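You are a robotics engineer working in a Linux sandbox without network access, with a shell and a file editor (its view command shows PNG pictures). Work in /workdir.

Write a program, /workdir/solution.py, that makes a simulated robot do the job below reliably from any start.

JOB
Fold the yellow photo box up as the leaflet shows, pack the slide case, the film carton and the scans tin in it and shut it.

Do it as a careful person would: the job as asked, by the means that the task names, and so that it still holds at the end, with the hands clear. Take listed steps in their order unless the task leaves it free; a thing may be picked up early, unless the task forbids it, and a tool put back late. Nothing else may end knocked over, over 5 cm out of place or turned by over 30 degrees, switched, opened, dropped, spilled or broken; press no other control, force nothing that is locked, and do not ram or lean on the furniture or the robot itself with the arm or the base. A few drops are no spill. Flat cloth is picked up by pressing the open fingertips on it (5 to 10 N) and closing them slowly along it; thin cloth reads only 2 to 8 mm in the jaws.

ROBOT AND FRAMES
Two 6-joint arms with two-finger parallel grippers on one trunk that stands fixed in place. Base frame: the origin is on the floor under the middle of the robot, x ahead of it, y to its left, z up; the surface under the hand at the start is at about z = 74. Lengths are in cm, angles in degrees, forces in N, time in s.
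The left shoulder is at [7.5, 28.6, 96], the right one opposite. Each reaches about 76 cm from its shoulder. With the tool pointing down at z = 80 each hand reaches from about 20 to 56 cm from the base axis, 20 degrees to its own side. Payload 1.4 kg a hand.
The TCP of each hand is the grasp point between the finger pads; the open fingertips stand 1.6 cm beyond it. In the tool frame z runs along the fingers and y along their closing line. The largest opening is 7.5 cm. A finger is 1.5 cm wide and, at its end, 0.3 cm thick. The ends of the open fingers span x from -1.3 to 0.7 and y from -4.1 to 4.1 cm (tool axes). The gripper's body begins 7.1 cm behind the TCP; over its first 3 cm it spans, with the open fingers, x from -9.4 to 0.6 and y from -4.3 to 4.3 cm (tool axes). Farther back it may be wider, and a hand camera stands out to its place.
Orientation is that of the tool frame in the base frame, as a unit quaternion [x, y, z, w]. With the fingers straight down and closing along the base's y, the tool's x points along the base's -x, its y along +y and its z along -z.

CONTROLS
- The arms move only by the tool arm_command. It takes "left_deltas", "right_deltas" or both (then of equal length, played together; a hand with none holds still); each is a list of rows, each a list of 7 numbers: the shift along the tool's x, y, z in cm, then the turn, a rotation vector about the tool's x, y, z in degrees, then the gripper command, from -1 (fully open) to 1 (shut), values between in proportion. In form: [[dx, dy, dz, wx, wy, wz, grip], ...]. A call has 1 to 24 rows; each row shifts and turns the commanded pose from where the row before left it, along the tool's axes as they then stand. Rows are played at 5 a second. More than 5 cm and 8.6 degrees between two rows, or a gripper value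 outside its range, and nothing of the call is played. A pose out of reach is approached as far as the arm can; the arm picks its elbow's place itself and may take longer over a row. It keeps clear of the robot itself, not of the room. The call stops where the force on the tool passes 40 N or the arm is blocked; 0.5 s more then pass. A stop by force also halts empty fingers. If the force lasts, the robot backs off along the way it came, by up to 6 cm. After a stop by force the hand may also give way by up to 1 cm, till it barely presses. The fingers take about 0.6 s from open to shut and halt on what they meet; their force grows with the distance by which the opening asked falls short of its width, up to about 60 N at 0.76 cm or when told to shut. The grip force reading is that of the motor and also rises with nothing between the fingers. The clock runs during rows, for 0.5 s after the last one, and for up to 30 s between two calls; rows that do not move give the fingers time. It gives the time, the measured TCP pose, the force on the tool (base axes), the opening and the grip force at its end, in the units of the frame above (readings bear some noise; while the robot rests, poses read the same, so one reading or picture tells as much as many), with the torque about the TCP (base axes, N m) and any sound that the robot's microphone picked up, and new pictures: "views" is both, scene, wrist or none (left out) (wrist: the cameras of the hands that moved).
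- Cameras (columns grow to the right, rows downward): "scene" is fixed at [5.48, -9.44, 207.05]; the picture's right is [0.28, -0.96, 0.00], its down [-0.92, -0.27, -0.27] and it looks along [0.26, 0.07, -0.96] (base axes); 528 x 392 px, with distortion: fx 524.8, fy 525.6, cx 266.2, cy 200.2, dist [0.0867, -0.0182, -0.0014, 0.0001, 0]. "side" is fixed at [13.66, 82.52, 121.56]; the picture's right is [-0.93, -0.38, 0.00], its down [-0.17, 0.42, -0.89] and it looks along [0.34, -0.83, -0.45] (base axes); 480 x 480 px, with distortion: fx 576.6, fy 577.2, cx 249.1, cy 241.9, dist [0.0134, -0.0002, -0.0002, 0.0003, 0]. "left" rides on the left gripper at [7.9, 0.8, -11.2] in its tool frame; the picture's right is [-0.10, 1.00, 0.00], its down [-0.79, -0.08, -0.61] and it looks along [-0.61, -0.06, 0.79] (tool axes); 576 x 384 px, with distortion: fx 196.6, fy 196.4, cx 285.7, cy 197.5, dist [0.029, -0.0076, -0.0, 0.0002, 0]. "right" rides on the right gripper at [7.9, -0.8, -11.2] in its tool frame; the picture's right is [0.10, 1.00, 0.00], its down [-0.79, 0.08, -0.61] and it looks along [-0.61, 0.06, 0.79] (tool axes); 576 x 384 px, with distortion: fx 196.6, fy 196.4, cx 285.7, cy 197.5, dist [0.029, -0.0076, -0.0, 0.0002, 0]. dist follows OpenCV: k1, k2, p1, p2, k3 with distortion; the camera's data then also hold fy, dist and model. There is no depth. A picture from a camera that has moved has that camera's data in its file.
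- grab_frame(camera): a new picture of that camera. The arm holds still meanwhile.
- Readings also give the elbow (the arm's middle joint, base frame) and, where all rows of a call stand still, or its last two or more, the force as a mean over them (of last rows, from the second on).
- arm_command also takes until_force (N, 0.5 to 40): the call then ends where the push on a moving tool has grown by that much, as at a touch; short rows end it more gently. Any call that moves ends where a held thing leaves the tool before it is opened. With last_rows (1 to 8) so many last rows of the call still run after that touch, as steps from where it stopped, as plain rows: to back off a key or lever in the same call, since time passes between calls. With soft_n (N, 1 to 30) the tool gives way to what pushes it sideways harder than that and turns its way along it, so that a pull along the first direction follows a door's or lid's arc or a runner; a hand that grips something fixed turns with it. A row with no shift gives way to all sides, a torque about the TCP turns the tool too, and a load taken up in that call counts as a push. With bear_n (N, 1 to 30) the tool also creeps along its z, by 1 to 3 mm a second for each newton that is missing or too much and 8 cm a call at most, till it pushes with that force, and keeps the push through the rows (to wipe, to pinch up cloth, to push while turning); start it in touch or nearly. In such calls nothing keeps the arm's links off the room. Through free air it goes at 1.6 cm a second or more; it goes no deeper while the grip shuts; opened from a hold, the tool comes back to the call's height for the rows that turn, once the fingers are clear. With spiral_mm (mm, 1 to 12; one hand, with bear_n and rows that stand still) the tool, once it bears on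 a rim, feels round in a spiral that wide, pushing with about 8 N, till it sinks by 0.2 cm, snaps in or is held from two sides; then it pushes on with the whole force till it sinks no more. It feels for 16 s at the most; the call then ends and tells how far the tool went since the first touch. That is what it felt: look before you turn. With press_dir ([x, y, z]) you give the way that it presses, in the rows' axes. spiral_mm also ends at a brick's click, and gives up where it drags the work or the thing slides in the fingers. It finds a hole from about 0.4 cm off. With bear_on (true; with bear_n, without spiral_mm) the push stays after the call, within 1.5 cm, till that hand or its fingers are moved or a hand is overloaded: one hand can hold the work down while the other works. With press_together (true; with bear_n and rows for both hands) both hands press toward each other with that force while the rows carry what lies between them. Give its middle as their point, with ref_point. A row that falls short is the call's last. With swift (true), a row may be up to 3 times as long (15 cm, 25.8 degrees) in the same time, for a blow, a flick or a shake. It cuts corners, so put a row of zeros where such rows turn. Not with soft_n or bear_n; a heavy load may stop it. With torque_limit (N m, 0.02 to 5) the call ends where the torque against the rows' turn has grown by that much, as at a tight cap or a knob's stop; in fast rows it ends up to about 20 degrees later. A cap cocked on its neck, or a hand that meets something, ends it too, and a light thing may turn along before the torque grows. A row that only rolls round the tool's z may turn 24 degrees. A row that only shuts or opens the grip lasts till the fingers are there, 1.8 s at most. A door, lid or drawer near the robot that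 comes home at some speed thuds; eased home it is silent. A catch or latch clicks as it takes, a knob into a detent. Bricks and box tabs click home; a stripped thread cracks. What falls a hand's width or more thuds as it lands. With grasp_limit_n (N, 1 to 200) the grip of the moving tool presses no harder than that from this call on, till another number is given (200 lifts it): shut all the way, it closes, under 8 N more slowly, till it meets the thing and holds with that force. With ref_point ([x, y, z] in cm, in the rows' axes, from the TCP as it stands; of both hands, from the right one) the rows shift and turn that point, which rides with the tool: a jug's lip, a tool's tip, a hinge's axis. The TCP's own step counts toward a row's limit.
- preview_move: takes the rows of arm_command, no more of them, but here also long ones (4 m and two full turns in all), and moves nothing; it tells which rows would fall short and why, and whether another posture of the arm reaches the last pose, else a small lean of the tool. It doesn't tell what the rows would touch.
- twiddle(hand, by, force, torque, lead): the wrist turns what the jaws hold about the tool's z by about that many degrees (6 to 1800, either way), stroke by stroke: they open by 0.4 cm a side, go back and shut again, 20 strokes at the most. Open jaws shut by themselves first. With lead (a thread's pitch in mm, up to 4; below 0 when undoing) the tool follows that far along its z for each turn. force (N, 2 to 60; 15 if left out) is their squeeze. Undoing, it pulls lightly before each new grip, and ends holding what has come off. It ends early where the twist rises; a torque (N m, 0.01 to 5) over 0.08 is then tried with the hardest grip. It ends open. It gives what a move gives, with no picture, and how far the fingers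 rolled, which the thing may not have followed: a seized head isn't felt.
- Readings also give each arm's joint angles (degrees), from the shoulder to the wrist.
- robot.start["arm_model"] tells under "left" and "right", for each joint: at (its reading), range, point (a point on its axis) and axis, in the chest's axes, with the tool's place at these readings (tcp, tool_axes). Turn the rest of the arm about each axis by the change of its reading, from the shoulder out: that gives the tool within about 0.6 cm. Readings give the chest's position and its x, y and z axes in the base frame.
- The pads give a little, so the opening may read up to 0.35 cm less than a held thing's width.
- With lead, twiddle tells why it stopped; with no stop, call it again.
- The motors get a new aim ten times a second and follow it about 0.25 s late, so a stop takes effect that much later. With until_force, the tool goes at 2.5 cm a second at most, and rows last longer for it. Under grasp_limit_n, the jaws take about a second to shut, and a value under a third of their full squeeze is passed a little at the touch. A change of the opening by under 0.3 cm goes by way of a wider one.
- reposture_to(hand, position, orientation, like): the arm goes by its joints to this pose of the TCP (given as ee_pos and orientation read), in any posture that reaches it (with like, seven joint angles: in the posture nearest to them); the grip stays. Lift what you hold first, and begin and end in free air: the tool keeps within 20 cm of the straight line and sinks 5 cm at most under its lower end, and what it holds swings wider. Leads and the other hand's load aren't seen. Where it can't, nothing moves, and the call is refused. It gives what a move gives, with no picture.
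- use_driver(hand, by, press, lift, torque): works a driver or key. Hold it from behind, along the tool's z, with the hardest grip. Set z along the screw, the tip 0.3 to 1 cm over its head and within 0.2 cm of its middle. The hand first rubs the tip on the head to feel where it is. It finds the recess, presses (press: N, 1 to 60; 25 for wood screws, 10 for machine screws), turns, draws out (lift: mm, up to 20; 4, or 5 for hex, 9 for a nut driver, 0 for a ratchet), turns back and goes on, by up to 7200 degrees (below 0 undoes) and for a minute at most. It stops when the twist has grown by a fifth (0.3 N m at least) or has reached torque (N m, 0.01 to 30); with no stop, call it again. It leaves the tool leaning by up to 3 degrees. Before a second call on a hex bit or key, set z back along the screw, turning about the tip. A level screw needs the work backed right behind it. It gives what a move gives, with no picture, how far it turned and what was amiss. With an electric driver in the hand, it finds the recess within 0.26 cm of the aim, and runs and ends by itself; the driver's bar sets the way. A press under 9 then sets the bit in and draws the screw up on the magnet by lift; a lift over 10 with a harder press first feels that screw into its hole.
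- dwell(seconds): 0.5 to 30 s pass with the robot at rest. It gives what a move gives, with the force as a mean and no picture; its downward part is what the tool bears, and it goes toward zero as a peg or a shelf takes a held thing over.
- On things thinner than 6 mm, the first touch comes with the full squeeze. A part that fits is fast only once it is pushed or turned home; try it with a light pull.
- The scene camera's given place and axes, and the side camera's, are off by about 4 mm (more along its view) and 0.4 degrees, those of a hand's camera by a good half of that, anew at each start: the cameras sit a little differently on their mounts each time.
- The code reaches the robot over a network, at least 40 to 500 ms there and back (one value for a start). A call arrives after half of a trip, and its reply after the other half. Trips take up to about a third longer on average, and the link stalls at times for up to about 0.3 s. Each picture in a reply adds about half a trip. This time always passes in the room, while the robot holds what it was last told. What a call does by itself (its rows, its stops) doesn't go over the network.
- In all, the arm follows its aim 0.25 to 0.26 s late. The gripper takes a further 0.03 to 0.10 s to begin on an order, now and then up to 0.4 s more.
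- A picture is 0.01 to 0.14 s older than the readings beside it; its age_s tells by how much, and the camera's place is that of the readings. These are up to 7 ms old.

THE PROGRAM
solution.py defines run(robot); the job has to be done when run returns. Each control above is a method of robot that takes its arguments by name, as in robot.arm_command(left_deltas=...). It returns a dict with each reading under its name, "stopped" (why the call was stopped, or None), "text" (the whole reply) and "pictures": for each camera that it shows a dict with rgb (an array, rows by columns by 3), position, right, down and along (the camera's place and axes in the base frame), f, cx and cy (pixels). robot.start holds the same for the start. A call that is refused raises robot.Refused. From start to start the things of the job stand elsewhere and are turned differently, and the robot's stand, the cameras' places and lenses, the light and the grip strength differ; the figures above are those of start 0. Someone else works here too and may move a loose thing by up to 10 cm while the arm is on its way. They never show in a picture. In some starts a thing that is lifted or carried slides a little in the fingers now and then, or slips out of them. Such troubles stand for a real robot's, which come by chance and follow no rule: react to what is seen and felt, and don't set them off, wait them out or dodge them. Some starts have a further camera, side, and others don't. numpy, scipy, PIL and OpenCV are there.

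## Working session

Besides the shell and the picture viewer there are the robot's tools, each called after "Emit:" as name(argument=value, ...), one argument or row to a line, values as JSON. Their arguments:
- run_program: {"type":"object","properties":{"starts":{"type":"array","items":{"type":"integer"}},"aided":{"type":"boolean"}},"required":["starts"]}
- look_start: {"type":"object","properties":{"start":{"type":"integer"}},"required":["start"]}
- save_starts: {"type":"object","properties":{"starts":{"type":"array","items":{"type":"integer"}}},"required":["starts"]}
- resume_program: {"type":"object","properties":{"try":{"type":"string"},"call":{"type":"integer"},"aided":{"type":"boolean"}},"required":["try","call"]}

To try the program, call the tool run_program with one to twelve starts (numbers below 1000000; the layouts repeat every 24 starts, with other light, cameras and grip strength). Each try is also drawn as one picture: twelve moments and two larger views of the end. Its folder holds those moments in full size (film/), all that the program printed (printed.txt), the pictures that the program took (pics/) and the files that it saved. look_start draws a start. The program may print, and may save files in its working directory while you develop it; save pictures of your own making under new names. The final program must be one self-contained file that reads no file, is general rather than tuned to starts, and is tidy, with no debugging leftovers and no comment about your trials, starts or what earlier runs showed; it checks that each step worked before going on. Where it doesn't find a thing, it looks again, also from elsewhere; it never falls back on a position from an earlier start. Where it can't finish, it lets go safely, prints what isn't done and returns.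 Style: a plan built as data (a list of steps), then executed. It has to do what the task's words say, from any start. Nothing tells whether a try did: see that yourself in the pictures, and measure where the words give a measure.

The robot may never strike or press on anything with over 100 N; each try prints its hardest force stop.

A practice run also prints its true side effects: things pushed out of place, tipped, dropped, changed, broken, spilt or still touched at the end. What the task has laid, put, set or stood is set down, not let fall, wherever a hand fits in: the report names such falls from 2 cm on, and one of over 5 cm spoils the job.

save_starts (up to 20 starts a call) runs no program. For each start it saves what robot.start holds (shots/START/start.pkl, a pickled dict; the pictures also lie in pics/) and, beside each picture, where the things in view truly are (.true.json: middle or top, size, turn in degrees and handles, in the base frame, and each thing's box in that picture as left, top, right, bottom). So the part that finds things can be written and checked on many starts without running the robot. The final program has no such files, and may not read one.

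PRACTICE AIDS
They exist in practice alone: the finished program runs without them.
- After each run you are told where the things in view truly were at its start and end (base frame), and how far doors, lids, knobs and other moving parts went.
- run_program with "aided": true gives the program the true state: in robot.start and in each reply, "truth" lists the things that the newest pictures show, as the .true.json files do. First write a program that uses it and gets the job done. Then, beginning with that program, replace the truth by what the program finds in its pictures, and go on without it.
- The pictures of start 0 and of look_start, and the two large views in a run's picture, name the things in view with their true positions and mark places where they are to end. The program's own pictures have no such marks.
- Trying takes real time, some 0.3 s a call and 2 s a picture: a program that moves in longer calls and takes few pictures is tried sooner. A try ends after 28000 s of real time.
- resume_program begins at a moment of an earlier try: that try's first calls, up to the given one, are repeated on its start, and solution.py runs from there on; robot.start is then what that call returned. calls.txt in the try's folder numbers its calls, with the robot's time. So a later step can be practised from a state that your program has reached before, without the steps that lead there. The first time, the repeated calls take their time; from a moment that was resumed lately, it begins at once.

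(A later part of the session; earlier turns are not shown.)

```bash
cd /workdir; cat src/g_lfold.py
```

```text
# ---------------------------------------------------------------- folding
ROLLED = {'front wall': 90, 'wall top': 80, 'inner wall': 100, 'left side': 89, 'right side': 89,
          'left front ear': 90, 'right front ear': 90, 'left back ear': 92, 'right back ear': 88}
UNROLLED = {**ROLLED, 'front wall': 52, 'wall top': 37, 'inner wall': 66, 'left side': 85, 'right side': 85}
RAISED = {**UNROLLED, 'front wall': 48, 'wall top': 6, 'inner wall': 24}
SHUT = {'back wall': 88, 'lid': 92, 'flap': 88}
AJAR = [{'back wall': wall, 'lid': lid, 'flap': flap}
        for wall, lid, flap in ((88, 83, 50), (88, 70, 75), (52, 48, 65), (48, 24, 60))]


class Job(Mover):
    """The folds of the leaflet."""

    def fold(self, name, enough, most):
        """Folds a flat panel up with one hand, pinch by pinch, until it rests at the angle that is enough."""
        stroke = fold_stroke(name, enough)
        self.take_stance(stroke)
        for _ in range(8):
            if self.angle(name) > enough:
                return self.trace(stroke, self.way(stroke, INNER) + [0, 0, 6, 0, 0, 0])
            self.pinch(stroke, name, most)
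        raise Failed(f'the {name} does not stay up')

    def pinch(self, stroke, name, most):
        """Takes a panel as far over as one pinch and one roll of the hand will, and looks where it stays."""
        angle = self.angle(name)
        ways, reached, shut = pinch_ways(span(name), angle, 45 if angle > 4 else 28, most)
        self.set_down(stroke, ways[0])
        ways[:, 2] = self.way(stroke, INNER)[2]
        squeeze = 14 if angle < 4 else 10
        stopped = self.trace(stroke, ways[1], [0, 0, -stroke.press[0]], gaps=shut, rest=3, grasp_limit_n=squeeze)
        stroke.press += -6 if stopped else 0.6 * np.clip(21 - self.arms.force(stroke.hand)[2], -8, 5)
        if not stopped:
            ways[:, :2] = self.way(stroke, INNER)[:2]
            pushes = np.linspace([0, 0, -stroke.press[0]], [0, -4 * (angle > 45), -stroke.press[1]], 5)[1:]
            stopped = self.trace(stroke, ways[2:], pushes, gaps=shut, spin=22, rest=3 if angle > 18 else 0)
            stroke.press[1] += -6 if stopped else 0.6 * np.clip(21 - self.arms.force(stroke.hand)[2], -8, 5)
        if stopped == OUT_OF_REACH:
            self.arms.shun(stroke.hand)
            raise Failed(f'the hand cannot follow the {name}')
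        if angle > 55 and not stopped:
            self.arms.wait(12)
        way = self.way(stroke, INNER)
        way[4] = OPEN
        self.trace(stroke, [way, [0, way[1], 1.2, 25, OPEN, INNER], [0, way[1], 2.5, 0, OPEN, INNER]], rest=1)
        if stopped:
            with suppress(Failed):
                self.arms.swing(stroke.hand, self.arms.goal[stroke.hand])
        self.belief.loosen('box', [0.6, 0.6, 2])
        self.belief.expect(name, max(sprung_back(reached), angle), 8)
        if 'side' in name and angle > 45:
            for ear in family(name)[1:]:
                self.belief.expect(ear, -7, 6)
        self.look(stroke.hand, name)
        if angle < 4 and self.angle(name) > 11:
            self.belief.expect(name, 11, 4)

    def tuck(self, name):
        """Turns an ear in, nearly onto its side wall, so that it springs back to a right angle."""
        side = PANELS[name].parent
        if self.angle(side) < 74 and max(map(self.angle, family(side)[1:])) < 15:
            self.fold(side, 79, 144)
        stroke = tuck_stroke(name, self.angle(side))
        self.take_stance(stroke)
        ways = tuck_stroke(name, self.angle(side)).ways
        self.trace(stroke, ways[:2])
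        self.trace(stroke, ways[2:10], speed=7, rest=8)
        self.trace(stroke, ways[10:], rest=1)
        self.belief.loosen('box', [0.5, 0.5, 2])
        self.belief.expect(side, self.angle(side) - 3, 6)
        self.belief.expect(name, 85, 8)
        self.look(stroke.hand, name)
        if self.angle(name) < 68:
            raise Failed(f'the {name} does not stay in')

    def nudge(self, side):
        """Sets a side wall as upright as its crease will leave it."""
        stroke = nudge_stroke(side)
        self.take_stance(stroke)
        for seconds, enough in ((0.5, 74), (25, 62)):
            stopped = self.trace(stroke, stroke.ways[:3], rest=1)
            self.arms.wait(seconds)
            self.trace(stroke, stroke.ways[3:], rest=1)
            self.belief.expect(side, 84, 3)
            self.confirm(stroke.hand)
            if self.angle(side) > enough and not stopped:
                return
        raise Failed(f'the {side} does not stand upright')

    def raise_front(self):
        """Hooks the lifted edge of the inner wall and takes the front wall upright."""
        if self.angle('inner wall') < 12:
            self.fold('inner wall', 14, 144)
        stroke, (ways, pushes) = raise_stroke(), front_ways(RAISING)
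        self.take_stance(stroke)
        self.approach(stroke, stroke.ways[1])
        self.trace(stroke, ways, pushes, speed=5, rest=8)
        self.trace(stroke, [ways[-2], ways[-3] + [0, 2, 1, 0, 0, 0], ways[-3] + [0, 4, 4, 10, 0, 0]], rest=1)
        self.belief.loosen('box', [0.4, 0.4, 1.5])
        self.belief.expect('front wall', 48, 6)
        self.belief.expect('inner wall', 25, 5)
        self.look(stroke.hand, 'front wall')
        if self.angle('front wall') < 28:
            raise Failed('the front wall did not come up')

    def roll_front(self):
        """Rolls the wall top and the inner wall over the ears and presses the inner wall's tabs into the base."""
        if self.angle('front wall') < 28:
            self.raise_front()
        stroke = roll_stroke() if self.angle('front wall') < 75 else tamp_stroke()
        self.take_stance(stroke)
        if stroke.holds:
            self.roll(stroke)
        else:
            self.trace(stroke, stroke.ways[1])
        caught = not self.trace(stroke, TAMPING[0], gaps=0.0, rest=4, grasp_limit_n=30)
        locked = caught and any(self.tamp(stroke, roll) for roll in (0, 4))
        self.trace(stroke, TAMPING[1], gaps=2.5, spin=10)
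        self.trace(stroke, tamp_stroke().ways[0], rest=1)
        self.belief.loosen('box', [0.5, 1, 2])
        for name, angle in (ROLLED if locked else UNROLLED).items():
            self.belief.expect(name, angle, 5)
        self.belief.decide(self.view(stroke.hand), [ROLLED] if locked else [ROLLED, UNROLLED, RAISED])
        if not locked:
            raise Failed('the tabs of the inner wall have not clicked in')

    def roll(self, stroke):
        """Takes the inner wall over and drags it down between the jaws."""
        self.arms.clicks = 0
        if self.angle('wall top') < 25:
            self.approach(stroke, stroke.ways[1])
            self.trace(stroke, *front_ways(ROLLING), speed=4)
        else:
            self.trace(stroke, RESUMING[:2])
            self.trace(stroke, RESUMING[2:], [0, -3, 0], speed=4)
        self.trace(stroke, DRAGGING[0], [0, 1, -4], speed=4, grasp_limit_n=20)
        self.let_go()
        for way in DRAGGING[1:]:
            if self.trace(stroke, way, [0, 0, -3], speed=3):
                self.trace(stroke, way, [0, 0, -3], speed=3)

    def tamp(self, stroke, roll):
        """Bears on the wall top and works the jaws, so that the tabs pass over their slots; tells whether both clicked in."""
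        ways = TAMPING + [0, 0, 0, roll, 0, 0, 0]
        if self.trace(stroke, ways[1], gaps=0.0, spin=20):
            return False
        self.arms.grip(stroke.hand, 1.0, rows=4)
        newtons = 10
        for gap in (1.0, 1.0, 1.35, 1.0, 1.3, 0.9, 1.45, 1.1, 0.75):
            stopped = self.trace(stroke, ways[2], [0, 0, -newtons], gap, RAIL, speed=2, spin=10, rest=4)
            bearing = self.arms.force(stroke.hand)[2]
            if LET_SLIP in str(stopped):   # the wall is meant to come free of the pads
                continue
            if stopped or self.arms.clicks >= 2 and bearing > 18:
                break
            newtons = min(newtons + np.clip(0.8 * (25 - bearing), -5, 10), 32)
        self.trace(stroke, ways[1], gaps=1.1, spin=10)
        return self.arms.clicks >= 2

    def raise_back(self):
        """Takes the lid by a wing and swings the back wall upright, long enough for its crease to set."""
        stroke = lift_stroke()
        self.take_stance(stroke)
        self.approach(stroke, stroke.ways[0] - [0, 1, 1.5, 0, 0, 0])
        self.trace(stroke, stroke.ways[1])
        self.arms.grip(stroke.hand, 0.0, rows=4, grasp_limit_n=10)
        for way in stroke.ways[2:]:
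            self.trace(stroke, way, gaps=0.0)
        self.arms.wait(15)
        way = np.array([self.way(stroke, MIDDLE)[0] + 1.9, *stroke.ways[-1, 1:4], 3.0, MIDDLE])
        self.trace(stroke, way, speed=3, rest=2)
        self.belief.expect('back wall', 40, 6)
        self.belief.expect('lid', 0, 4)
        self.belief.expect('left wing', 91, 3)
        self.trace(stroke, way + [0, 0, 3, -10, 0, 0], rest=1)
        self.let_go()
        self.belief.loosen('box', [0.5, 0.5, 2])
        self.look(stroke.hand, 'back wall')
        if self.angle('back wall') < 24:
            raise Failed('the back wall did not come up')

    def shut(self):
        """Shuts the lid from wherever it stands, and looks whether it stays so."""
        if self.angle('back wall') + self.angle('lid') > 60:
            self.inspect_lid([SHUT, *AJAR, {}])
        if self.angle('back wall') < 24:
            self.raise_back()
        self.press_lid(self.lower_lid() if self.angle('lid') < 65 else None)
        self.inspect_lid([SHUT, *AJAR])
        if not self.lid_is_down():
            raise Failed('the lid does not stay shut')

    def inspect_lid(self, guesses):
        """Looks at the lid from where it shows against the table."""
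        p, R = self.belief.box()
        self.park('left')
        self.go('right', p + R @ [-6, -10, 13], DOWN)
        self.arms.wait(5)
        self.belief.loosen('box', [0.5, 0.8, 2])
        if not self.belief.decide(self.view('right'), guesses):
            raise Failed('the box was not seen')

    def lid_is_down(self):
        """Whether the lid lies level with its flap inside."""
        return self.angle('back wall') + self.angle('lid') > 172 and self.angle('flap') > 68

    def press_lid(self, stroke):
        """Keeps the lid pressed home until its creases have set."""
        if not stroke:
            stroke = press_stroke()
            self.take_stance(stroke)
        (way,), (push,) = self.on_lid(stroke, 92)
        self.insist(stroke, way, push, speed=2)
        self.arms.wait(25)
        self.trace(stroke, way + [0, 0, 1.5, 0, 0, 0], speed=1)
        self.trace(stroke, way + [0, 3, 7, 0, 0, 0])
        self.arms.leaning.clear()
        for name, angle in SHUT.items():
            self.belief.expect(name, angle, 4)

    def lower_lid(self):
        """Pushes the back wall upright and the lid down; the other hand stops the box, then guides the flap in."""
        angles = self.angle('back wall'), self.angle('lid')
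        stroke, (ways, pushes) = shut_stroke(*angles), shut_ways(*angles)
        self.take_stance(stroke)
        self.trace(stroke, ways[1])
        for way, push in zip(ways[2:], pushes[2:]):
            self.trace(stroke, way, push, speed=5)
            if norm(self.arms.force(stroke.hand)) > 16:
                self.back_off(stroke)
                raise Failed('a wing stands on a side wall')
        poke = Stroke('front wall', [], np.zeros((1, 4)), ())
        poke.adopt(self.belief.box(), self.holding, self.arms.pose(self.holding)[1])
        self.holding = None
        self.arms.leaning = set(HANDS)
        if not any(self.guide_flap(stroke, poke, depth) for depth in (0.2, 0.7, 1.2)):
            self.back_off(stroke)
            raise Failed('the flap does not go in')
        return stroke

    def back_off(self, stroke):
        """Lets the lid come up again."""
        self.trace(stroke, lid_ways(SHUTTING[3::-1])[0])
        self.trace(stroke, stroke.ways[1::-1], rest=2)
        self.belief.loosen('box', [1, 2, 3])
        self.belief.decide(self.view(stroke.hand), [SHUT, *AJAR])

    def on_lid(self, stroke, *angles):
        """The ways and pushes by which the fingertips, going straight down, take the lid to these angles."""
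        ways, pushes = lid_ways([(90, angle) for angle in angles], np.clip(-self.way(stroke, MIDDLE)[1], 4.4, 6.5))
        return ways + [0, 0, stroke.lift, 0, 0, 0], pushes

    def hold_ajar(self, stroke, hand, angle):
        """Brings the lid to an angle, going by what the other hand's camera shows."""
        for _ in range(4):
            _, out, up = self.way(stroke, MIDDLE)[:3]
            angles = np.arange(40, 90.0)
            heights = lid_ways([(90, each) for each in angles], max(-out, 3))[0][:, 2]
            self.belief.loosen('box', [0.4, 0.8, 1.5])
            for name, value, spread in (('back wall', 89, 2), ('lid', np.interp(stroke.lift - up, -heights, angles), 6),
                                        ('flap', min(self.angle('flap'), 65), 6)):
                self.belief.expect(name, value, spread)
            self.look(hand)
            seen = self.angle('back wall') + self.angle('lid') - 90
            stroke.lift = np.clip(up - np.interp(seen, angles, heights), -1.2, 1.2)
            if abs(seen - angle) < 3:
                break
            (way,), (push,) = self.on_lid(stroke, angle)
            self.trace(stroke, way, push, speed=3, rest=3)

    def guide_flap(self, stroke, poke, depth):
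        """With the lid held ajar, bends the flap in past the front wall and lowers the lid onto it; tells whether it is in."""
        ahead = foremost(self.belief.box()[1].T @ self.arms.pose(poke.hand)[1]) @ poke.axes
        flap = np.array([[0, out - ahead[1], up - ahead[2], 0, 0, MIDDLE] for out, up in (
            (4.5, 8), (4.3, 12.3), (0.8, 10.3), (-2.3 - depth, 8.6), (-2.1 - depth, 7.7), (-1.3, 7.2), (1.5, 7.0))])
        if self.angle('lid') > 70:
            self.trace(stroke, *self.on_lid(stroke, 58))
        self.trace(poke, flap[:2], rest=2)
        self.hold_ajar(stroke, poke.hand, 62)
        lid, pushes = self.on_lid(stroke, 62, 69, 76, 85)
        self.trace(poke, flap[2])
        push = self.insist(poke, flap[3], [0, -4, -1], speed=3)
        for k, share in ((1, 1), (2, 1), (3, 0)):
            courses = self.course(stroke, lid[k], pushes[k] + [0, -2 * share, 0]), self.course(poke, flap[k + 3], push * share)
            self.arms.send({course[0]: self.arms.rows(*course, least=9 - 4 * share) for course in courses})
        self.trace(poke, flap[:2], rest=2)
        down = self.way(stroke, MIDDLE)[2] < lid[2, 2] + 0.2
        self.belief.loosen('box', [0.4, 0.8, 2])
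        self.belief.decide(self.view(poke.hand), [{**SHUT, 'lid': 87}, *AJAR[:2]])
        return down and self.lid_is_down()
```

```bash
cd /workdir; cat src/f_plan.py
```

```text
# ---------------------------------------------------------------- choosing how to stand the hands
DOWN = np.diag([-1.0, 1.0, -1.0])
INNER, MIDDLE, OUTER = -1, 0, 1
LEANS = np.arange(-36, 37, 9)
PARK = {hand: joints_for(hand, np.array([25, 43.0 * s, 97]), DOWN)[0] for hand, s in HANDS.items()}


class Room:
    """What the arms have to keep clear of; slack lets them come that much nearer."""

    def __init__(self, arms, points, slack=0.0):
        self.arms, self.tree, self.slack = arms, cKDTree(points), slack

    def gap(self, spheres):
        near = self.tree.query(spheres, distance_upper_bound=9)[0] + self.slack
        body = slice(0, len(ARM_SHAPE))
        above = (spheres[..., body, 2] - RADII[body] - TABLE).min(-1)
        return np.minimum(np.minimum((near - RADII).min(-1), above), np.minimum(trunk_gap(spheres) - 0.7, 5))

    def opening(self, p, R):
        """How far the jaws may be open on their way down to each of some poses at one spot, without meeting anything."""
        points = self.tree.data[norm((self.tree.data - p.reshape(-1, 3).mean(0))[:, :2]) < 14]
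        x, y, z = np.moveaxis((np.vstack([points, points - 2.5 * Z]) - p[..., None, :]) @ R, -1, 0)
        back = TIP + 0.3 - z
        beside = (back > 0) & (back < 8.5) & (x < 1.1) & (x > -1.7 - 1.1 * back)
        return np.where(beside, 2 * (abs(y) - 0.6 - 0.15 * back), OPEN).min(-1, initial=OPEN)


def postures(hand, p, R, gaps, costs, room):
    """Of several ways through poses, those that the hand can take, the cheapest first: numbers, costs and spheres."""
    q = joints_for(hand, p, R)[0]
    cost = np.where((abs(np.diff(q, axis=1)) < 120).all((1, 2)), costs + room.arms.unease(hand, p, R), np.inf)
    fit = np.argsort(cost)[:min(np.isfinite(cost).sum(), 4000 // p.shape[1])]
    if not len(fit):
        return fit, cost[fit], None
    spheres = arm_spheres(hand, q[fit], gaps)
    clear = room.gap(spheres).min(1)
    cost = cost[fit] + np.where(clear > 0.5, np.maximum(2 - clear, 0) ** 2, np.inf)
    order = np.argsort(cost)[:np.isfinite(cost).sum()]
    return fit[order], cost[order], spheres[order]


def choose(p, R, gaps, costs, room, holds=None, hands=HANDS):
    """Picks a hand and one of several ways through poses; holds gives the other hand's postures to hold the card.

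    Gives (cost, hand, which way, the working arm's spheres, which hold).
    """
    best = (np.inf, None, None, None, None)
    for hand in hands:
        numbers, cost, spheres = postures(hand, p, R, gaps, costs, room)
        grips = None
        for k, i in enumerate(numbers[:14]):
            if cost[k] >= best[0]:
                break
            if holds is None:
                best = (cost[k], hand, i, spheres[k], None)
                break
            grips = grips or holds(OTHER[hand])
            way_in = joints_for(hand, p[i, 0] + 3 * Z, R[i, 0])[0] - np.outer([9, 20, 34], np.eye(6)[0])
            swept = np.vstack([spheres[k, ::-1 - len(gaps) // 9], arm_spheres(hand, way_in, gaps[0])])
            hopeful = np.flatnonzero(cost[k] + grips[1][:900] < best[0])
            for which in (slice(0, None, 9), slice(2, None, 4), slice(None)):
                if len(hopeful):
                    clear = arms_gap(grips[2][hopeful, 0], swept, which)
                    total = cost[k] + grips[1][hopeful] + np.where(clear > 3, np.maximum(5 - clear, 0) ** 2 / 2, np.inf)
                    order = np.argsort(total)[:min((total < best[0]).sum(), 900 if which.start == 0 else 120)]
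                    hopeful, total = hopeful[order], total[order]
            if len(hopeful):
                best = (total[0], hand, i, spheres[k], grips[0][hopeful[0]])
    return best


class Holds:
    """Tool poses (box frame) that keep the box in place, and their costs.

    With them go the opening, the panels touched, any push that is not straight down, and the way off the card.
    """

    def __init__(self, spots, R, contact, costs, gap=0.0, touched=(), push=None, away=Z):
        self.p, self.R = spots - R @ contact, R
        self.costs, self.gap, self.touched, self.push, self.away = costs, gap, touched, push, np.array(away)

    def poses(self, box, which=slice(None)):
        return box[0] + apply(box[1], self.p[which]), box[1] @ self.R[which]


FRONT = family('front wall') + ['left front ear', 'right front ear']


def tip_holds(spots):
    """The shut fingertips press on one of the spots (x, y, cost)."""
    tilts = np.vstack([[0, 0], grid([14, 26, 36], np.arange(0, 360, 45))])
    options = grid(np.arange(len(spots)), np.arange(len(tilts)), np.arange(0, 360, 30)).astype(int)
    spot, (tilt, way) = spots[options[:, 0]], tilts[options[:, 1]].T
    R = turn(np.c_[cosd(way), sind(way), 0 * way], tilt) @ turn(Z, options[:, 2]) @ DOWN
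    slant = np.degrees(np.arccos(unit(R @ (TCP + TIP * Z)) @ -Z))
    costs, steep = spot[:, 2] + (slant / 22) ** 2 + (tilt / 35) ** 2, slant < 38
    return Holds(spot[steep] * [1, 1, 0] + CARD * Z, R[steep], TIP * Z, costs[steep])


def ear_holds():
    """The slanting edges of the open fingers press on both back ears."""
    tilts = np.array([28.0, 33, 38])
    return Holds(np.array([0, 7.7, 5.4]), turn(X, -tilts) @ turn(Z, 90) @ DOWN, np.array([-3.1, 0, -0.5]),
                 ((tilts - 35) / 8) ** 2, OPEN, ['left back ear', 'right back ear'])


def rim_holds():
    """The shut fingertips lean on the top of the front wall, the wrist well out."""
    x, tilt, lean, twist = grid([-4, 0, 4], [32, 38], [-20, -10, 0, 10, 20], [0, 90, 180]).T
    R = turn(X, tilt) @ turn(Y, lean) @ DOWN @ turn(Z, twist)
    spots = np.outer(x, X) + [0, -7.2, WALL + CARD] + R @ (0.9 * X) * (twist == 90)[:, None]
    return Holds(spots, R, TIP * Z, (lean / 20) ** 2 + (x / 6) ** 2 + (twist != 90) / 2, 0.0, FRONT, [0, 4.5, -15])


def foremost(R):
    """The corner of the shut fingertips that lies farthest toward the lid, in the box's axes from the tips' middle."""
    corners = grid([-1.1, 0.6], [-0.3, 0.3], 0) @ R.T
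    return corners[corners[:, 1].argmax()]


def stop_holds():
    """The shut fingertips stand against the outside of the front wall, below the way of the flap."""
    tilt, twist = grid([33, 40, 47], [0, 30, 50, 70]).T
    R = turn(X, tilt) @ DOWN @ turn(Z, twist)
    spots = np.array([[0, -7.8, 4.6] - foremost(each) for each in R])
    costs = ((tilt - 37) / 12) ** 2 + ((twist - 60) / 60) ** 2
    return Holds(spots, R, TIP * Z, costs, 0.0, FRONT, [0, 0.8, 0], [0, -0.75, 0.65])


class Stroke:
    """The work of one hand about a panel's hinge, while the other may take one of some holds.

    A way is (along, out, up, roll, gap, finger): the place of the inner or outer fingertip, or of
    the point between them, from the hinge; how far the wrist leans in over the hinge; the opening.
    A seventh number leans the hand along the hinge.
    A stance is (shift along the hinge, lean along it, extra roll, turn of the tool about its own z).
    Later lists angles that the card will take during the stroke; alone lists ways that follow when the other hand has let go.
    Press gives the pushes (N) with which the fingertip bears on the card while the jaws shut and while the hand rolls.
    """

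    def __init__(self, hinge, ways, stances, touched, holds=None, later=(), hands=HANDS, alone=(), press=None):
        panel = PANELS[hinge]
        self.origin, self.axes = panel.hinge * [1, 1, 0], np.column_stack([panel.axis, panel.out, Z])
        self.ways, self.stances, self.touched = np.array(ways, float), stances, touched
        self.holds, self.later, self.hands, self.alone = holds, later, hands, alone
        self.costs = ((stances[:, :3] / [5, 22, 14]) ** 2).sum(1)
        self.costs -= self.costs.min()
        self.hand = self.stance = None
        self.press, self.lift = None if press is None else np.array(press, float), 0.0

    def poses(self, box, ways, stance=None):
        """Tool positions, orientations and the fingertip's places in the room."""
        shift, lean, roll, twist = np.moveaxis((self.stance if stance is None else stance)[..., None], -2, 0)
        ways = np.atleast_2d(ways)
        R = self.axes @ turn(X, ways[:, 3] + roll) @ turn(Y, lean + ways[:, 6:].sum(1)) @ DOWN
        tips = self.origin + (ways[:, :3] + shift[..., None] * X) @ self.axes.T
        p = tips - apply(R @ turn(Z, (twist + 90) % 180 - 90), TIP * Z + (ways[:, 4] * ways[:, 5] / 2)[:, None] * Y)
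        return box[0] + apply(box[1], p), box[1] @ (R @ turn(Z, twist)), box[0] + apply(box[1], tips)

    def way_of(self, box, pose, gap, finger):
        """The way that the tool is at."""
        axes, R = box[1] @ self.axes, pose[1] @ turn(Z, -self.stance[3])
        tip = pose[0] + R @ turn(Z, (self.stance[3] + 90) % 180 - 90) @ [0, gap * finger / 2, TIP]
        tip = (tip - box[0] - box[1] @ self.origin) @ axes - self.stance[0] * X
        closing = R[:, 1] @ axes
        return np.array([*tip, heading(closing[1:]) - self.stance[2], gap, finger])

    def adopt(self, box, hand, R):
        """Takes the orientation that a hand already has as the stance."""
        roll, lean, twist = Rotation.from_matrix((box[1] @ self.axes).T @ R @ DOWN).as_euler('XYZ', degrees=True)
        self.hand, self.stance = hand, np.array([0, lean, roll, -twist])

    def feet(self):
        """The points of the box frame that need the table under them."""
        low = self.ways[(self.ways[:, 2] < 0.5) & (self.ways[:, 3] < 5)]
        outer = low[:, :3] + np.outer(low[:, 4] + 0.7, Y)
        return np.vstack([0.85 * PANELS['base'].corners, 12 * Y, self.origin + outer @ self.axes.T])

    def stance_costs(self, box):
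        """The cost of each stance; where ways follow alone, the right hand has to reach those too."""
        if not len(self.alone):
            return self.costs
        return self.costs + strain(joints_for('right', *self.poses(box, self.alone, self.stances)[:2])[1].min(-1))

    def rough_costs(self, places):
        """How hard the stroke is with the box at each of many places, by the joints' limits and the trunk alone."""
        box, plain = frame(places[:, None, None]), self.stances[:, 0] == abs(self.stances[:, 0]).min()
        few = np.unique(np.linspace(0, len(self.ways) - 1, 4).round().astype(int))
        p, R, _ = self.poses(box, self.ways[few], self.stances[plain])
        bulk = p[..., None, :] + np.array([[8.6, 0, -12.1], [-8.6, 0, -9], [-4.4, 0, -18]]) @ transposed(R)
        best, by_trunk = np.full(len(places), np.inf), ((bulk[..., 0] < 21) & (bulk[..., 2] < 91)).any(-1)
        for hand in self.hands:
            cost = (strain(np.where(by_trunk, 0, joints_for(hand, p, R)[1]).min(2)) + self.stance_costs(box)[..., plain]).min(1)
            if self.holds and self.holds.touched:
                margin = joints_for(OTHER[hand], *self.holds.poses(box))[1][:, 0]
                cost += (strain(margin) + self.holds.costs).min(1)
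            best = np.minimum(best, cost)
        return best


# ---------------------------------------------------------------- the ways of the fingers
def polar(radius, angle, outside=0.0):
    """(out, up) of a point on a panel folded to this angle, or so far outside its middle plane."""
    return np.array([radius * cosd(angle) + outside * sind(angle), CARD / 2 + radius * sind(angle) - outside * cosd(angle)])


def pinch_ways(width, angle, roll, most=135):
    """The inner fingertip bears on the card inside the crease; the outer pad takes the panel's edge up.

    Gives the ways from the open set-down to the full roll, the panel's angle at the end, and the
    opening that keeps it from being folded farther than most.
    """
    foot = np.clip(width * cosd(angle) + 0.8 - OPEN, max(-0.8 - angle / 13, -3.2), -0.8)
    level = min(angle / 6 - 4, 0)
    rolls = np.linspace(level, roll, 5)
    rise = (width * sind(angle - level) + foot * sind(level) - foot * sind(rolls)) / width
    ahead = np.interp(np.degrees(np.arcsin(np.clip(rise, -1, 1))), [0, 32, 50], [0, 32, 90])
    gaps = np.r_[min(width * cosd(angle) + 1.2 - foot, OPEN), width * cosd(ahead) - foot * cosd(rolls)]
    shut = max(width * cosd(most - 45) - foot * cosd(45), 0.5)
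    ways = [[0, foot, CARD, r, max(gap, shut), INNER] for r, gap in zip([level, *rolls], gaps)]
    return np.array(ways), min(roll + ahead[-1], most), shut


def sprung_back(angle):
    """Where a crease comes to rest after it was folded this far."""
    return max(0.58 * angle - 8, 0.4 * angle)


def fold_stroke(name, enough):
    first, last = (pinch_ways(span(name), angle, 45)[0] for angle in (0, min(enough, 50)))
    ways = np.vstack([first[0] + [0, 0, 7, 0, 0, 0], first[[0, 3, 5]], last[[0, 3, 5]]])
    stances = grid([-1.5, 0, 1.5], LEANS, [0], [0, 180])
    if 'side' in name:   # the gripper's rail has to stay above the ears
        stances = stances[stances[:, 1] * cosd(stances[:, 3]) < 20]
    return Stroke(name, ways, stances, family(name), press=(18, 21))


def tuck_stroke(name, upright=82):
    """The outer pad takes the ear round by its far end, nearly onto the side wall, and lets it back."""
    side = PANELS[name].parent
    end = PANELS[name].out @ PANELS[side].axis
    path = [(4.9, 1.2, 1.5), (4.8, 3.0, 1.5), (4.0, 4.1, 1.6), (2.2, 4.4, 1.8), (0.3, 4.3, 1.8), (-1.7, 3.8, 1.9),
            (-3.2, 2.4, 2.1), (-3.6, 0.6, 2.3), (-2.8, 3.0, 2.4), (0.4, 4.2, 3.0), (1.4, 4.2, 7)]
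    ways = ([[end * 12.2, polar(5.2, upright)[0] + 3.0, height, -6, 6.5, OUTER] for height in (7.5, 1.5)] +
            [[end * (7.33 + beyond), *polar(height, upright, -inward), -6, 4.5, OUTER] for beyond, inward, height in path])
    spots = np.c_[grid([-4.5, 0, 4.5], [2, 5, 10]), np.tile([0, 0, 0.8], 3)] * [1, -PANELS[name].out[1], 1]
    stances = grid([0], [-14, 0, 14], [-6, 0], 90 - 90 * end + np.arange(-30, 31, 15))
    return Stroke(side, ways, stances, [name, side], tip_holds(spots))


def nudge_stroke(side):
    """The outer pad nudges a side wall upright."""
    ways = [[0, out, up, -4, 5.5, OUTER] for out, up in ((3.7, 8), (3.7, 3.9), (-0.1, 3.9), (2, 4.2), (2, 8))]
    spots = np.c_[grid([-4.5, 0, 4.5], [-4, 0, 4, 10]), np.tile([0, 0, 0, 0.5], 3)]
    return Stroke(side, ways, grid([-3, 0, 3], LEANS, [-8, 0], [0, 180]), family(side), tip_holds(spots))


def front_ways(states):
    """The inner fingertip hooks the inner wall near its edge and takes the three front panels through states.

    A state gives their angles, the fingertip's distance from the inner wall's crease, the roll and the opening.
    Gives the ways and the pushes that the creases need along them.
    """
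    ways, pushes = [], []
    for wall, top, inner, touch, roll, gap in states:
        angle = wall + top + inner
        edge = polar(5.32, wall) + polar(0.67, wall + top) + polar(5.09, angle) - 2 * polar(0, 0)
        lying = max(angle, 105 + roll)
        tip = edge + polar(touch - 5.09, lying, np.interp(angle, [130, 200], [0.45, 0.15])) - polar(0, 0)
        ways.append([0, *tip, roll, gap, INNER])
        pushes.append([0, -2.5 * sind(lying), 2.5 * min(cosd(lying), 0)])
    return np.array(ways), np.array(pushes)


RAISING = [(0, 1, 21, 3.6, -42, 0), (2, 5, 32, 3.6, -42, 0), (8, 9, 40, 3.6, -42, 0), (21, 11, 43, 3.6, -42, 0),
           (45, 11, 44, 3.6, -40, 0), (68, 11, 44, 3.6, -35, 0), (82, 12, 46, 3.6, -30, 0)]
ROLLING = [(48, 2, 24, 3.4, -35, 6), (68, 9, 38, 3.5, -32, 6), (86, 12, 46, 3.6, -26, 6), (90, 17, 66, 3.6, -17, 6),
           (90, 22, 92, 3.6, -8, 5.4)]
DRAGGING = np.array([[0, out, up, roll, gap, INNER] for out, up, roll, gap in (
    (-3.5, 4.2, -5, 4.2), (-3.5, 3.1, 0, 3.7), (-3.0, 2.2, 0, 3.2), (-2.2, 1.7, 0, 2.4))])
RESUMING = np.array([[0, out, up, roll, gap, OUTER] for out, up, roll, gap in (
    (7, 6, -35, OPEN), (4.5, 2.6, -35, OPEN), (2.4, 2.8, -35, OPEN), (0.2, 3.3, -33, OPEN), (0.3, 3.6, -18, 5.8))])
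# With the front wall in the jaws the hand leans along it, until the gripper's rail bears on the wall top.
TAMPING = np.array([[0, -0.33, up, 0, 1.0, MIDDLE, lean] for up, lean in ((1.7, 0), (1.7, -21), (1.6, -25))])
RAIL = np.array([-12.2, 0, 3.9])    # from the fingertips


def raise_stroke():
    before = [[0, 13.0, height, -42, 0, INNER] for height in (6, 0.8)]
    spots = np.c_[grid([-4.5, 0, 4.5], [0, 4]), [0.4, 0.6, 0, 0.2, 0.4, 0.6]]
    ways, stances = np.vstack([before, front_ways(RAISING)[0]]), grid([-1.5, 0, 1.5], LEANS, [-8, 0, 8], [0, 180])
    return Stroke('front wall', ways, stances, family('front wall'), tip_holds(spots))


def roll_stroke():
    ways = front_ways(ROLLING)[0]
    before = ways[0] + [[0, 2.5, 3, 0, 0, 0], [0, 2, 0, 0, 0, 0]]
    ways = np.pad(np.vstack([before, ways, DRAGGING[0]]), [(0, 0), (0, 1)])
    return Stroke('front wall', ways, grid([5.3], [0], [0], [180]), FRONT, ear_holds(), hands=['right'], alone=TAMPING[[0, 2]])


def tamp_stroke():
    ways = np.vstack([[0, 0, 9, 0, 4, MIDDLE, 0], TAMPING[0] + [0, 0, 0, 0, 2.5, 0, 0], TAMPING[2]])
    return Stroke('front wall', ways, grid([5.3], [0], [0], [180]), FRONT, hands=['right'])


def lid_point(wall, lid, along, outside):
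    """(out, up) from the back wall's hinge of a point so far along the lid."""
    return polar(WALL, wall) + polar(along, wall + lid, outside) - polar(0, 0)


LIFTING = [(0, 0, -33), (22, 1, -10), (44, 2, 12), (64, 3, 27), (80, 5, 30), (93, 6, 31)]


def lift_stroke():
    """The jaws hold the left wing while the back wall and the lid go through states (wall, lid, roll)."""
    ways = np.array([[-7.9, *(lid_point(wall, lid, 6.8, -3.0) + TIP * np.array([sind(roll), -cosd(roll)])), roll, 3.5, MIDDLE]
                     for wall, lid, roll in LIFTING])
    later = [{'back wall': wall, 'lid': lid} for wall, lid, _ in LIFTING[3:]]
    return Stroke('back wall', np.vstack([ways[0] + [0, 3.5, 5.5, 0, 0, 0], ways]), grid([0], [0], [-6, 0, 6], [87]),
                  family('back wall'), rim_holds(), later)


def lid_ways(states, reach=None):
    """The shut fingertips push the lid from behind through states (wall, lid); gives the ways and the pushes.

    With a reach they go straight down, so far ahead of the back wall.
    """
    ways, pushes = [], []
    for wall, lid in states:
        along, newtons = (reach + 0.45) / sind(lid) if reach else 5.5, 1.5 + lid / 30
        ways.append([0, *(lid_point(wall, lid, along, CARD / 2) + [0.4, -0.3]), -38, 0, MIDDLE])
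        pushes.append([0, -newtons * sind(wall + lid) - 1.5 * (lid < 45), newtons * cosd(wall + lid)])
    return np.array(ways), np.array(pushes)


SHUTTING = [(50, 5), (70, 15), (88, 27), (90, 38), (90, 47), (90, 55)]


def shut_ways(wall, lid):
    """The fingertips come in behind the card and push until the lid is ajar; gives the ways and the pushes.

    A lid that is bent already would bring its wings down on the back ears, so then the back wall itself is pushed first.
    """
    if lid < 30:
        behind = [lid_point(wall, lid, 14.25, 0) + polar(along, 52, 3) for along in (4, -6)]
        ways, pushes = lid_ways(SHUTTING)
    else:
        behind = [(9, 11), polar(4.8, wall, 2.5)]
        spots = [polar(4.4, angle, 0.6) for angle in (wall, 74, 92)]
        spots += [lid_point(90, 55, along, 0.1) + [0.4, -0.3] for along in (0.6, 2.2, 4, 5.5)]
        ways, pushes = [[0, *spot, -38, 0, MIDDLE] for spot in spots], np.tile([0, -3, 0], (len(spots), 1))
    return np.vstack([[[0, *spot, -38, 0, MIDDLE] for spot in behind], ways]), np.vstack([np.zeros((2, 3)), pushes])


def shut_stroke(wall=37, lid=0):
    ways = np.vstack([shut_ways(wall, lid)[0][[0, 1, 2, 5]], lid_ways([(90, 65), (90, 90)])[0]])
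    later = [{'back wall': wall, 'lid': lid} for wall, lid in ((88, 27), (90, 50), (90, 65))]
    stances = grid([-1.5, 0, 1.5], [-16, -8, 0, 8, 16], [-5, 0, 5], [270])
    return Stroke('back wall', ways, stances, family('back wall'), stop_holds(), later)


def press_stroke():
    way = lid_ways([(90, 90)])[0][0]
    return Stroke('back wall', [way + [0, 0, 6, 0, 0, 0], way], grid([0], [-16, 0, 16], [5, 20, 38], [270]), PANELS)


def pack_stroke():
    """The right hand reaches down into each quarter of the box."""
    ways = [[x, y - 7.65, up, 0, 5, MIDDLE] for x, y, up in ((-3.3, -2.5, 1), (3.3, 2.5, 1), (3.3, 2.5, 8))]
    stances = grid([0], [-20, -10, 0, 10], [-20, -10, 0, 10], [0, 90, 180, 270])
    return Stroke('back wall', ways, stances, PANELS, hands=['right'])


def carry_stroke(side, angle):
    """The jaws take a raised side wall."""
    out, up = polar(3.0, angle)
    ways = [[0, out, height, np.clip(angle - 90, -8, 0), 4.5, MIDDLE] for height in (7.5, up)]
    return Stroke(side, ways, grid([-4, 0, 4], LEANS, [-8, 0, 8], [0, 180]), family(side))


def grasps(thing):
    """Tool poses in the thing's frame that hold it between the pads, how far askew each is, and their costs."""
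    askew = [0] if thing.round else np.array([-1, 0, 1]) * (OPEN - thing.size[1]) * 7
    yaw, skew, tilt = grid(np.arange(0, 360, 30 if thing.round else 180), askew, np.arange(-48, 49, 8)).T
    R = turn(Z, yaw + skew) @ turn(Y, tilt) @ DOWN
    lowest = np.minimum(R @ [0.7, 0, TIP], R @ [-1.3, 0, TIP])[:, 2]
    p = np.c_[(R @ [0.3, 0, -1.0])[:, :2], max(thing.size[2] - 2.1, 0.5) - lowest]
    return p, R, skew, (tilt / 28) ** 2 + 2.0 * (skew != 0)
```

```bash
cd /workdir; cat mk.sh final.sh; cat dev/tap.py; cat dev/aid.py; ls -d runs/060*; cat runs/060_start203/printed.txt; sed -n 285,330p runs/060_start203/calls.txt
```

```text
#!/bin/bash
# mk.sh 'PYTHON LINE' [RUN CALL]...  (RUN CALL: embed the state saved at that call, for resume_program)
cat src/[a-h]_*.py dev/tap.py dev/aid.py > solution.py
x=$1; shift
if [ -n "$1" ]; then python3 - "$@" >> solution.py <<'EOP'
import glob,base64,zlib,sys
a=sys.argv[1:]
print('STATE=%r'%[base64.b64encode(zlib.compress(open(glob.glob(f'runs/{r}*/state_{c}_*.pkl')[0],'rb').read())) for r,c in zip(a[::2],a[1::2])])
EOP
fi
if [ -f "$x" ]; then cat $x; else echo "$x"; fi >> solution.py
python3 -m py_compile solution.py; rm -rf __pycache__
#!/bin/bash
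python3 - <<'P'
import glob
open('solution.py','w').write(''.join(open(f).read() for f in sorted(glob.glob('src/[a-h]_*.py'))).rstrip()+'\n')
P
python3 -m py_compile solution.py; rm -rf __pycache__; wc solution.py; awk 'length>128{print FNR}' solution.py; grep -n "open(\|pickle\|truth" solution.py

# ======== development tap (not part of the final program)
import pickle,time as _time
np.set_printoptions(suppress=True,precision=2,linewidth=200)
LOG=open('log.txt','w')
def log(*a): print(*a,file=LOG,flush=True)
SHORT={'left side':'LS','right side':'RS','left front ear':'LFE','right front ear':'RFE','left back ear':'LBE','right back ear':'RBE','front wall':'FW','wall top':'WT','inner wall':'IW','back wall':'BW','lid':'LID','flap':'FLAP','left wing':'LW','right wing':'RW'}
def things(r):
    t=r.get('truth') or []
    if isinstance(t,dict): t=t['things']
    return {x['name'].replace('yellow photo box ','').replace('lid wing','wing').replace('lid flap','flap'):x for x in t}
def f1(v): return '['+' '.join(f'{x:.1f}' for x in v)+']'
def f2(v): return '['+' '.join(f'{x:.2f}' for x in v)+']'
class Tap:
    def __init__(s,robot):
        s.r=robot; s.start=robot.start; s.Refused=robot.Refused; s.n=0; s.rec=[]; s.T=things(robot.start); s.shown={}; s.t0=_time.time(); s.hook=None; s.keep(('start',{}),robot.start)
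    def keep(s,call,r):
        s.rec.append((call,{k:({c:{a:b for a,b in p.items() if a!='rgb'} for c,p in v.items()} if k=='pictures' else v) for k,v in r.items()}))
        if s.n%10==0: s.save()
    def save(s): pickle.dump(s.rec,open('rec.pkl','wb'))
    def changes(s):
        now={SHORT[n]:f"{s.T[n]['now']:.0f}".replace('-0','0') for n in SHORT if n in s.T}
        b=s.T.get('yellow photo box')
        if b: now['B']=f"{b['centre'][0]},{b['centre'][1]},{b['yaw']:.0f}"+(f",z{b['centre'][2]}" if abs(b['centre'][2]-74.1)>.15 else '')+(f",t{b['tilt']}" if b['tilt'] else '')
        for n in ('slide case','film carton','scans tin'):
            t=s.T.get(n)
            if t: now[n[:2]]=','.join(f'{v:.1f}' for v in t['centre'])+f",{t['yaw']:.0f}"+(f",t{t['tilt']}" if t['tilt'] else '')
        out=' '.join(f'{k}={v}' for k,v in now.items() if s.shown.get(k,'0')!=v); s.shown=now; return out
    def __getattr__(s,name):
        def call(**k):
            s.n+=1
            try: r=getattr(s.r,name)(**k)
            except s.Refused as e: log(s.n,'REFUSED',name,e); raise
            s.T.update(things(r)); s.keep((name,k),r)
            if s.hook: s.hook(name,k,r)
            return r
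        return call
# ======== development hooks
import traceback,sys,base64,zlib
STATE=None; AID=False; STOP=None; VERB=True
def tplace(t): return np.array([*t['centre'][:2],t['yaw']])
def restore(tap):
    S=[pickle.loads(zlib.decompress(base64.b64decode(v))) for v in STATE]
    cam=lambda st:0
    st=min(S,key=lambda st:abs(st.get('t',0)-tap.start.get('time_s',0))); tap.n=st['n']; tap.T={**st['T'],**tap.T}
    job=Job.__new__(Job); job.away=Z; job.__dict__.update(st['job']); job.robot=tap; job.belief=Belief.__new__(Belief); job.belief.__dict__.update(st['belief'])
    job.arms=Arms.__new__(Arms); job.arms.__dict__.update(st['arms'],robot=tap,belief=job.belief,reading=tap.start if 'left_ee_pos' in tap.start else tap.dwell(seconds=.5))
    job.things=make_things()
    for t in job.things: t.place,t.packed=st['things'][t.name]
    job.table=Outline.__new__(Outline); job.table.sides=st['table']
    return job,st['left']
def dump(job,left):
    st=dict(belief=job.belief.__dict__,arms={k:v for k,v in job.arms.__dict__.items() if k not in('robot','belief','reading')},job={k:v for k,v in job.__dict__.items() if k not in('robot','belief','arms','things','stroke','table')},
            things={t.name:(t.place,t.packed) for t in job.things},table=job.table.sides,T=job.robot.T,n=job.robot.n,left=left,t=job.arms.reading['time_s'])
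    open(f'state_{job.robot.n}_{left[0].replace(" ","_") if left else "end"}.pkl','wb').write(pickle.dumps(st)); job.robot.save()
def attach(tap,job):
    job.stroke=None
    def hook(name,k,r):
        B=job.belief
        if 'left_ee_pos' not in r or (name=='reposture_to' and not r['stopped']): return
        mv=[x for x in HANDS if x+'_deltas' in k]; mv=[x for x in mv if len(mv)==1 or np.any(np.array(k[x+'_deltas'])[:,:6])] or mv; h=k.get('hand') or (mv[0] if mv else job.stroke.hand if job.stroke and job.stroke.hand else 'left'); p,R=B.box()
        def at(h): return B.true_pose(h,joints_for(h,np.array(r[h+'_ee_pos']),Rotation.from_quat(r[h+'_orientation']).as_matrix())[0])
        P,Q=at(h); g=r[h+'_finger_gap']; F=np.array(r[h+'_contact_force'])@R; s=job.stroke
        if s is not None and s.hand==h and s.stance is not None: a=s.way_of((p,R),(P,Q),g,-1); b=s.way_of((p,R),(P,Q),g,1); txt=f'a{a[0]:.1f} I{f1(a[1:3])}'+(f' O{f1(b[1:3])}' if g>.3 else '')+f' r{a[3]:.0f} F{f0(F@s.axes)}'
        else: txt=f1((P+Q@[0,0,TIP]-p)@R)+' F'+f0(F)
        txt=h[0]+' '+txt+f' g{g:.1f}'
        if job.arms.leaning: o=OTHER[h]; P,Q=at(o); txt+=' / '+f1((P+Q@[0,0,TIP]-p)@R)+f0(np.array(r[o+'_contact_force'])@R)
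        extra=[l for l in r['text'].split('\n') if not l.startswith(('left_','right_','time_s','chest','left joints','right joints','stops so far','hardest press')) and 'as much as was asked' not in l]
        if extra and ('bear_n' not in k or r['stopped']): txt+=' !'+' | '.join(extra)[:110]
        log(tap.n,txt,tap.changes())
    tap.hook=hook
def f0(v): return '['+' '.join(f'{x:.0f}' for x in v)+']'
def wrap(K,n,pre=None,post=None):
    f=getattr(K,n)
    def g(s,*a,**k):
        t=_time.process_time(); x=pre(s,*a) if pre else None
        r=f(s,*a,**k)
        if post: post(s,r,x if x is not None else _time.process_time()-t,*a)
        return r
    setattr(K,n,g)
def _pre_look(s,name,*hs):
    B=s.belief; pickle.dump((B.__dict__,hs,{h:(s.arms.joints(h),s.arms.gap(h)) for h in HANDS},name),open(f'prior_{s.robot.n+1}.pkl','wb')); return B['box'].copy(),B.angles()
def _post_look(s,v,x,name,*hs):
    B=s.belief; T=s.robot.T; a=B.angles(); b0,a0=x; b=T.get('yellow photo box')
    log(s.robot.n,'look',name,'moved',f1(B['box']-b0),*(['err',f1(B['box']-tplace(b))] if b else []),sum(v[0] for v in B.seen.values()),*[f"{SHORT[n]}:{a0[n]:.0f}>{a[n]:.0f}"+(f"({T[n]['now']:.0f})" if n in T else '') for n in a if (n in T and abs(a[n]-T[n]['now'])>4.5) or abs(a[n]-a0[n])>4],s.robot.changes())
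    if AID:
        for n in a:
            if n in T: B.expect(n,T[n]['now'],1)
def _things(s): return ' '.join(t.name[:2]+(f1(t.place) if t.place is not None else '?')+(f"e{f1((t.place-tplace(s.robot.T[t.name])+[0,0,90])%[1e3,1e3,180]-[0,0,90] if 0 else np.r_[t.place[:2]-tplace(s.robot.T[t.name])[:2],(t.place[2]-s.robot.T[t.name]['yaw']+90)%180-90])}" if t.place is not None and t.name in s.robot.T else '') for t in s.things if t.packed is None)
wrap(Worker,'look',_pre_look,_post_look)
wrap(Worker,'view',lambda s,name:pickle.dump((s.belief.__dict__,{h:(s.arms.joints(h),s.arms.gap(h)) for h in HANDS},name,[(t.place,t.packed) for t in s.things]),open(f'view_{s.robot.n+1}.pkl','wb')))
wrap(Worker,'come_over',lambda s,k:(setattr(s,'stroke',k),log('  stance',k.hand,k.stance,s.holding or ''))[0])
wrap(Worker,'within_reach',post=lambda s,r,t,*a:log('  cost %.1f %.1fs'%(r[0],t)))
wrap(Worker,'search',post=lambda s,r,t,*a:log('* things',_things(s)))
wrap(Worker,'survey',post=lambda s,r,t:log('* box',f1(s.belief['box']),'leaflet',f1(s.leaflet),'edge',[int(next((x for x in range(10,60) if s.table.outside(np.array([x,y]))<0),0)) for y in (-25,0,25)],'%.0fs'%t))
wrap(Worker,'recover',lambda s:(log('* RECOVER',LAST[-1:]),setattr(s,'stroke',None))[0])
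wrap(Belief,'decide',post=lambda s,r,t,*a:log('* decide',r,*[f'{SHORT[n]}={s[n][0]:.0f}' for n in list(a[1][0])[:3]],getattr(s,'merits','')))
wrap(Mover,'find_place',post=lambda s,r,t,*a:log('* place',f0(r),'%.0fs'%t))
wrap(Mover,'carry',post=lambda s,r,t,*a:log('* carried',f1(s.belief['box'])))
wrap(Mover,'drag',lambda s,*a:(log('* drag',f1(a[1])),setattr(s,'stroke',None))[0])
wrap(Mover,'spot',post=lambda s,r,t,*a:log('* spot',_things(s) if a[1].packed is None else ''))
wrap(Mover,'plan_transfer',lambda s,*a:setattr(s,'stroke',None),lambda s,r,t,th,tg,c,fl:log('* pack' if fl else '* aside',th.name,r[0],r[0] and f1(s.in_box_frame(r[2]) if fl else r[2]),r[3],r[0] and 'tilt %.0f skew %.0f'%(np.degrees(np.arccos(-r[1][1][2,2])),r[1][2])))
class Halt(Exception): pass
LAST=[]
def _fi(s,*a): Exception.__init__(s,*a); LAST.append(a[0])
Failed.__init__=_fi
wrap(Job,'hold_ajar',post=lambda s,r,t,k,*a:log('* ajar lift %.2f'%k.lift))
_co=carry_out
def carry_out(job,steps):
    job.stroke=None; dump(job,[s.words for s in steps]); T=job.robot.T
    log('==',steps[0].words,'call',job.robot.n,'t=%.0f'%job.arms.reading['time_s'],*[f"{SHORT[n]}={T[n]['now']:.0f}" for n in SHORT if n in T and abs(T[n]['now'])>3 and VERB])
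    if STOP and STOP in steps[0].words: raise Halt()
    _co(job,steps)
_run,_Job=run,Job
def run(robot):
    global Job,make_plan
    tap=Tap(robot)
    if STATE:
        job,left=restore(tap); _Job.survey=lambda s:None; mp=make_plan
        def make_plan(j): P={s.words:s for s in mp(j)}; return [P[w] for w in left if w in P]
    else: job=_Job(tap)
    attach(tap,job)
    class Job(_Job):
        def __new__(c,r): return job
    try: _run(tap)
    except Halt: pass
    except Exception: log('* CRASH',traceback.format_exc()[-900:]); print('CRASH')
    finally:
        job.__dict__.pop('survey',None); T=tap.T; log('== END call',tap.n,'t=%.0f'%job.arms.reading['time_s'],*[f"{SHORT[n]}={T[n]['now']:.0f}" for n in SHORT if n in T]); tap.grab_frame(camera='scene'); tap.save()
runs/060_start200
runs/060_start201
runs/060_start202
runs/060_start203
runs/060_start204
runs/060_start205
runs/060_start206
runs/060_start207
runs/060_start208
runs/060_start209
runs/060_start210
runs/060_start211
Stopped: the right arm cannot get there. Not done: turn the right front ear in; fold the front wall up; set the left side upright; set the right side upright; roll the inner wall over the ears; fold the left wing up; fold the right wing up; fold the flap up; fold the back wall up; pack the slide case; pack the film carton; pack the scans tin; shut the lid
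285 490.9 s arm_command
286 493.3 s arm_command
287 493.4 s grab_frame
288 495.3 s arm_command
289 497.1 s reposture_to
290 500.1 s arm_command
291 501.5 s arm_command
292 503.4 s arm_command
293 504.7 s reposture_to
294 506.3 s arm_command
295 506.4 s grab_frame
296 508.2 s arm_command
297 513.6 s arm_command
298 514.4 s arm_command
299 516.8 s arm_command
300 516.9 s grab_frame
301 518.9 s arm_command
302 520.3 s reposture_to
303 521.9 s reposture_to
304 521.9 s grab_frame
305 524.0 s reposture_to
306 525.1 s dwell
307 525.2 s grab_frame
308 529.1 s reposture_to
309 530.5 s arm_command
310 530.6 s grab_frame
311 531.0 s grab_frame
312 533.1 s reposture_to
313 534.2 s dwell
314 534.2 s grab_frame
315 538.6 s reposture_to
316 540.1 s arm_command
317 540.1 s grab_frame
318 540.5 s grab_frame
319 542.5 s reposture_to
320 543.8 s dwell
321 543.8 s grab_frame
322 547.2 s reposture_to
323 548.7 s arm_command
324 548.7 s grab_frame
325 549.0 s grab_frame
326 551.1 s reposture_to
327 552.2 s dwell
328 552.2 s grab_frame
329 557.7 s reposture_to
330 559.1 s arm_command
```

```bash
cd /workdir; ls runs/060_start203/pics | grep -E '^(30[0-9]|31[0-9])' ; ls runs/060_start203/ | head -20; sed -n 330,400p runs/060_start203/calls.txt | tr '\n' ';'
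```

```text
300_right.json
300_right.png
308_left.json
308_left.png
314_left.json
314_left.png
calls.txt
film
film.png
pics
printed.txt
solution.py
330 559.1 s arm_command;331 559.2 s grab_frame;332 559.6 s grab_frame;333 561.6 s reposture_to;334 562.7 s dwell;335 562.8 s grab_frame;336 566.1 s reposture_to;337 567.6 s arm_command;338 567.8 s grab_frame;339 568.1 s grab_frame;340 570.8 s reposture_to;341 571.9 s dwell;342 572.0 s grab_frame;343 576.5 s reposture_to;344 578.0 s arm_command;345 578.1 s grab_frame;346 578.4 s grab_frame;347 580.5 s reposture_to;348 581.6 s dwell;349 581.6 s grab_frame;350 586.3 s reposture_to;351 587.8 s arm_command;352 587.9 s grab_frame;353 588.3 s grab_frame;354 590.6 s reposture_to;355 591.6 s dwell;356 591.7 s grab_frame;357 597.1 s reposture_to;358 598.5 s arm_command;359 598.6 s grab_frame;360 598.9 s grab_frame;361 601.2 s reposture_to;362 602.3 s dwell;363 602.4 s grab_frame;364 607.5 s reposture_to;365 609.0 s arm_command;366 609.1 s grab_frame;367 609.4 s grab_frame;368 612.0 s reposture_to;369 613.0 s dwell;370 613.1 s grab_frame;371 616.2 s reposture_to;372 617.7 s arm_command;373 617.8 s grab_frame;374 618.1 s grab_frame;375 620.0 s reposture_to;376 621.1 s dwell;377 621.1 s grab_frame;378 627.0 s reposture_to;379 628.5 s arm_command;
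```

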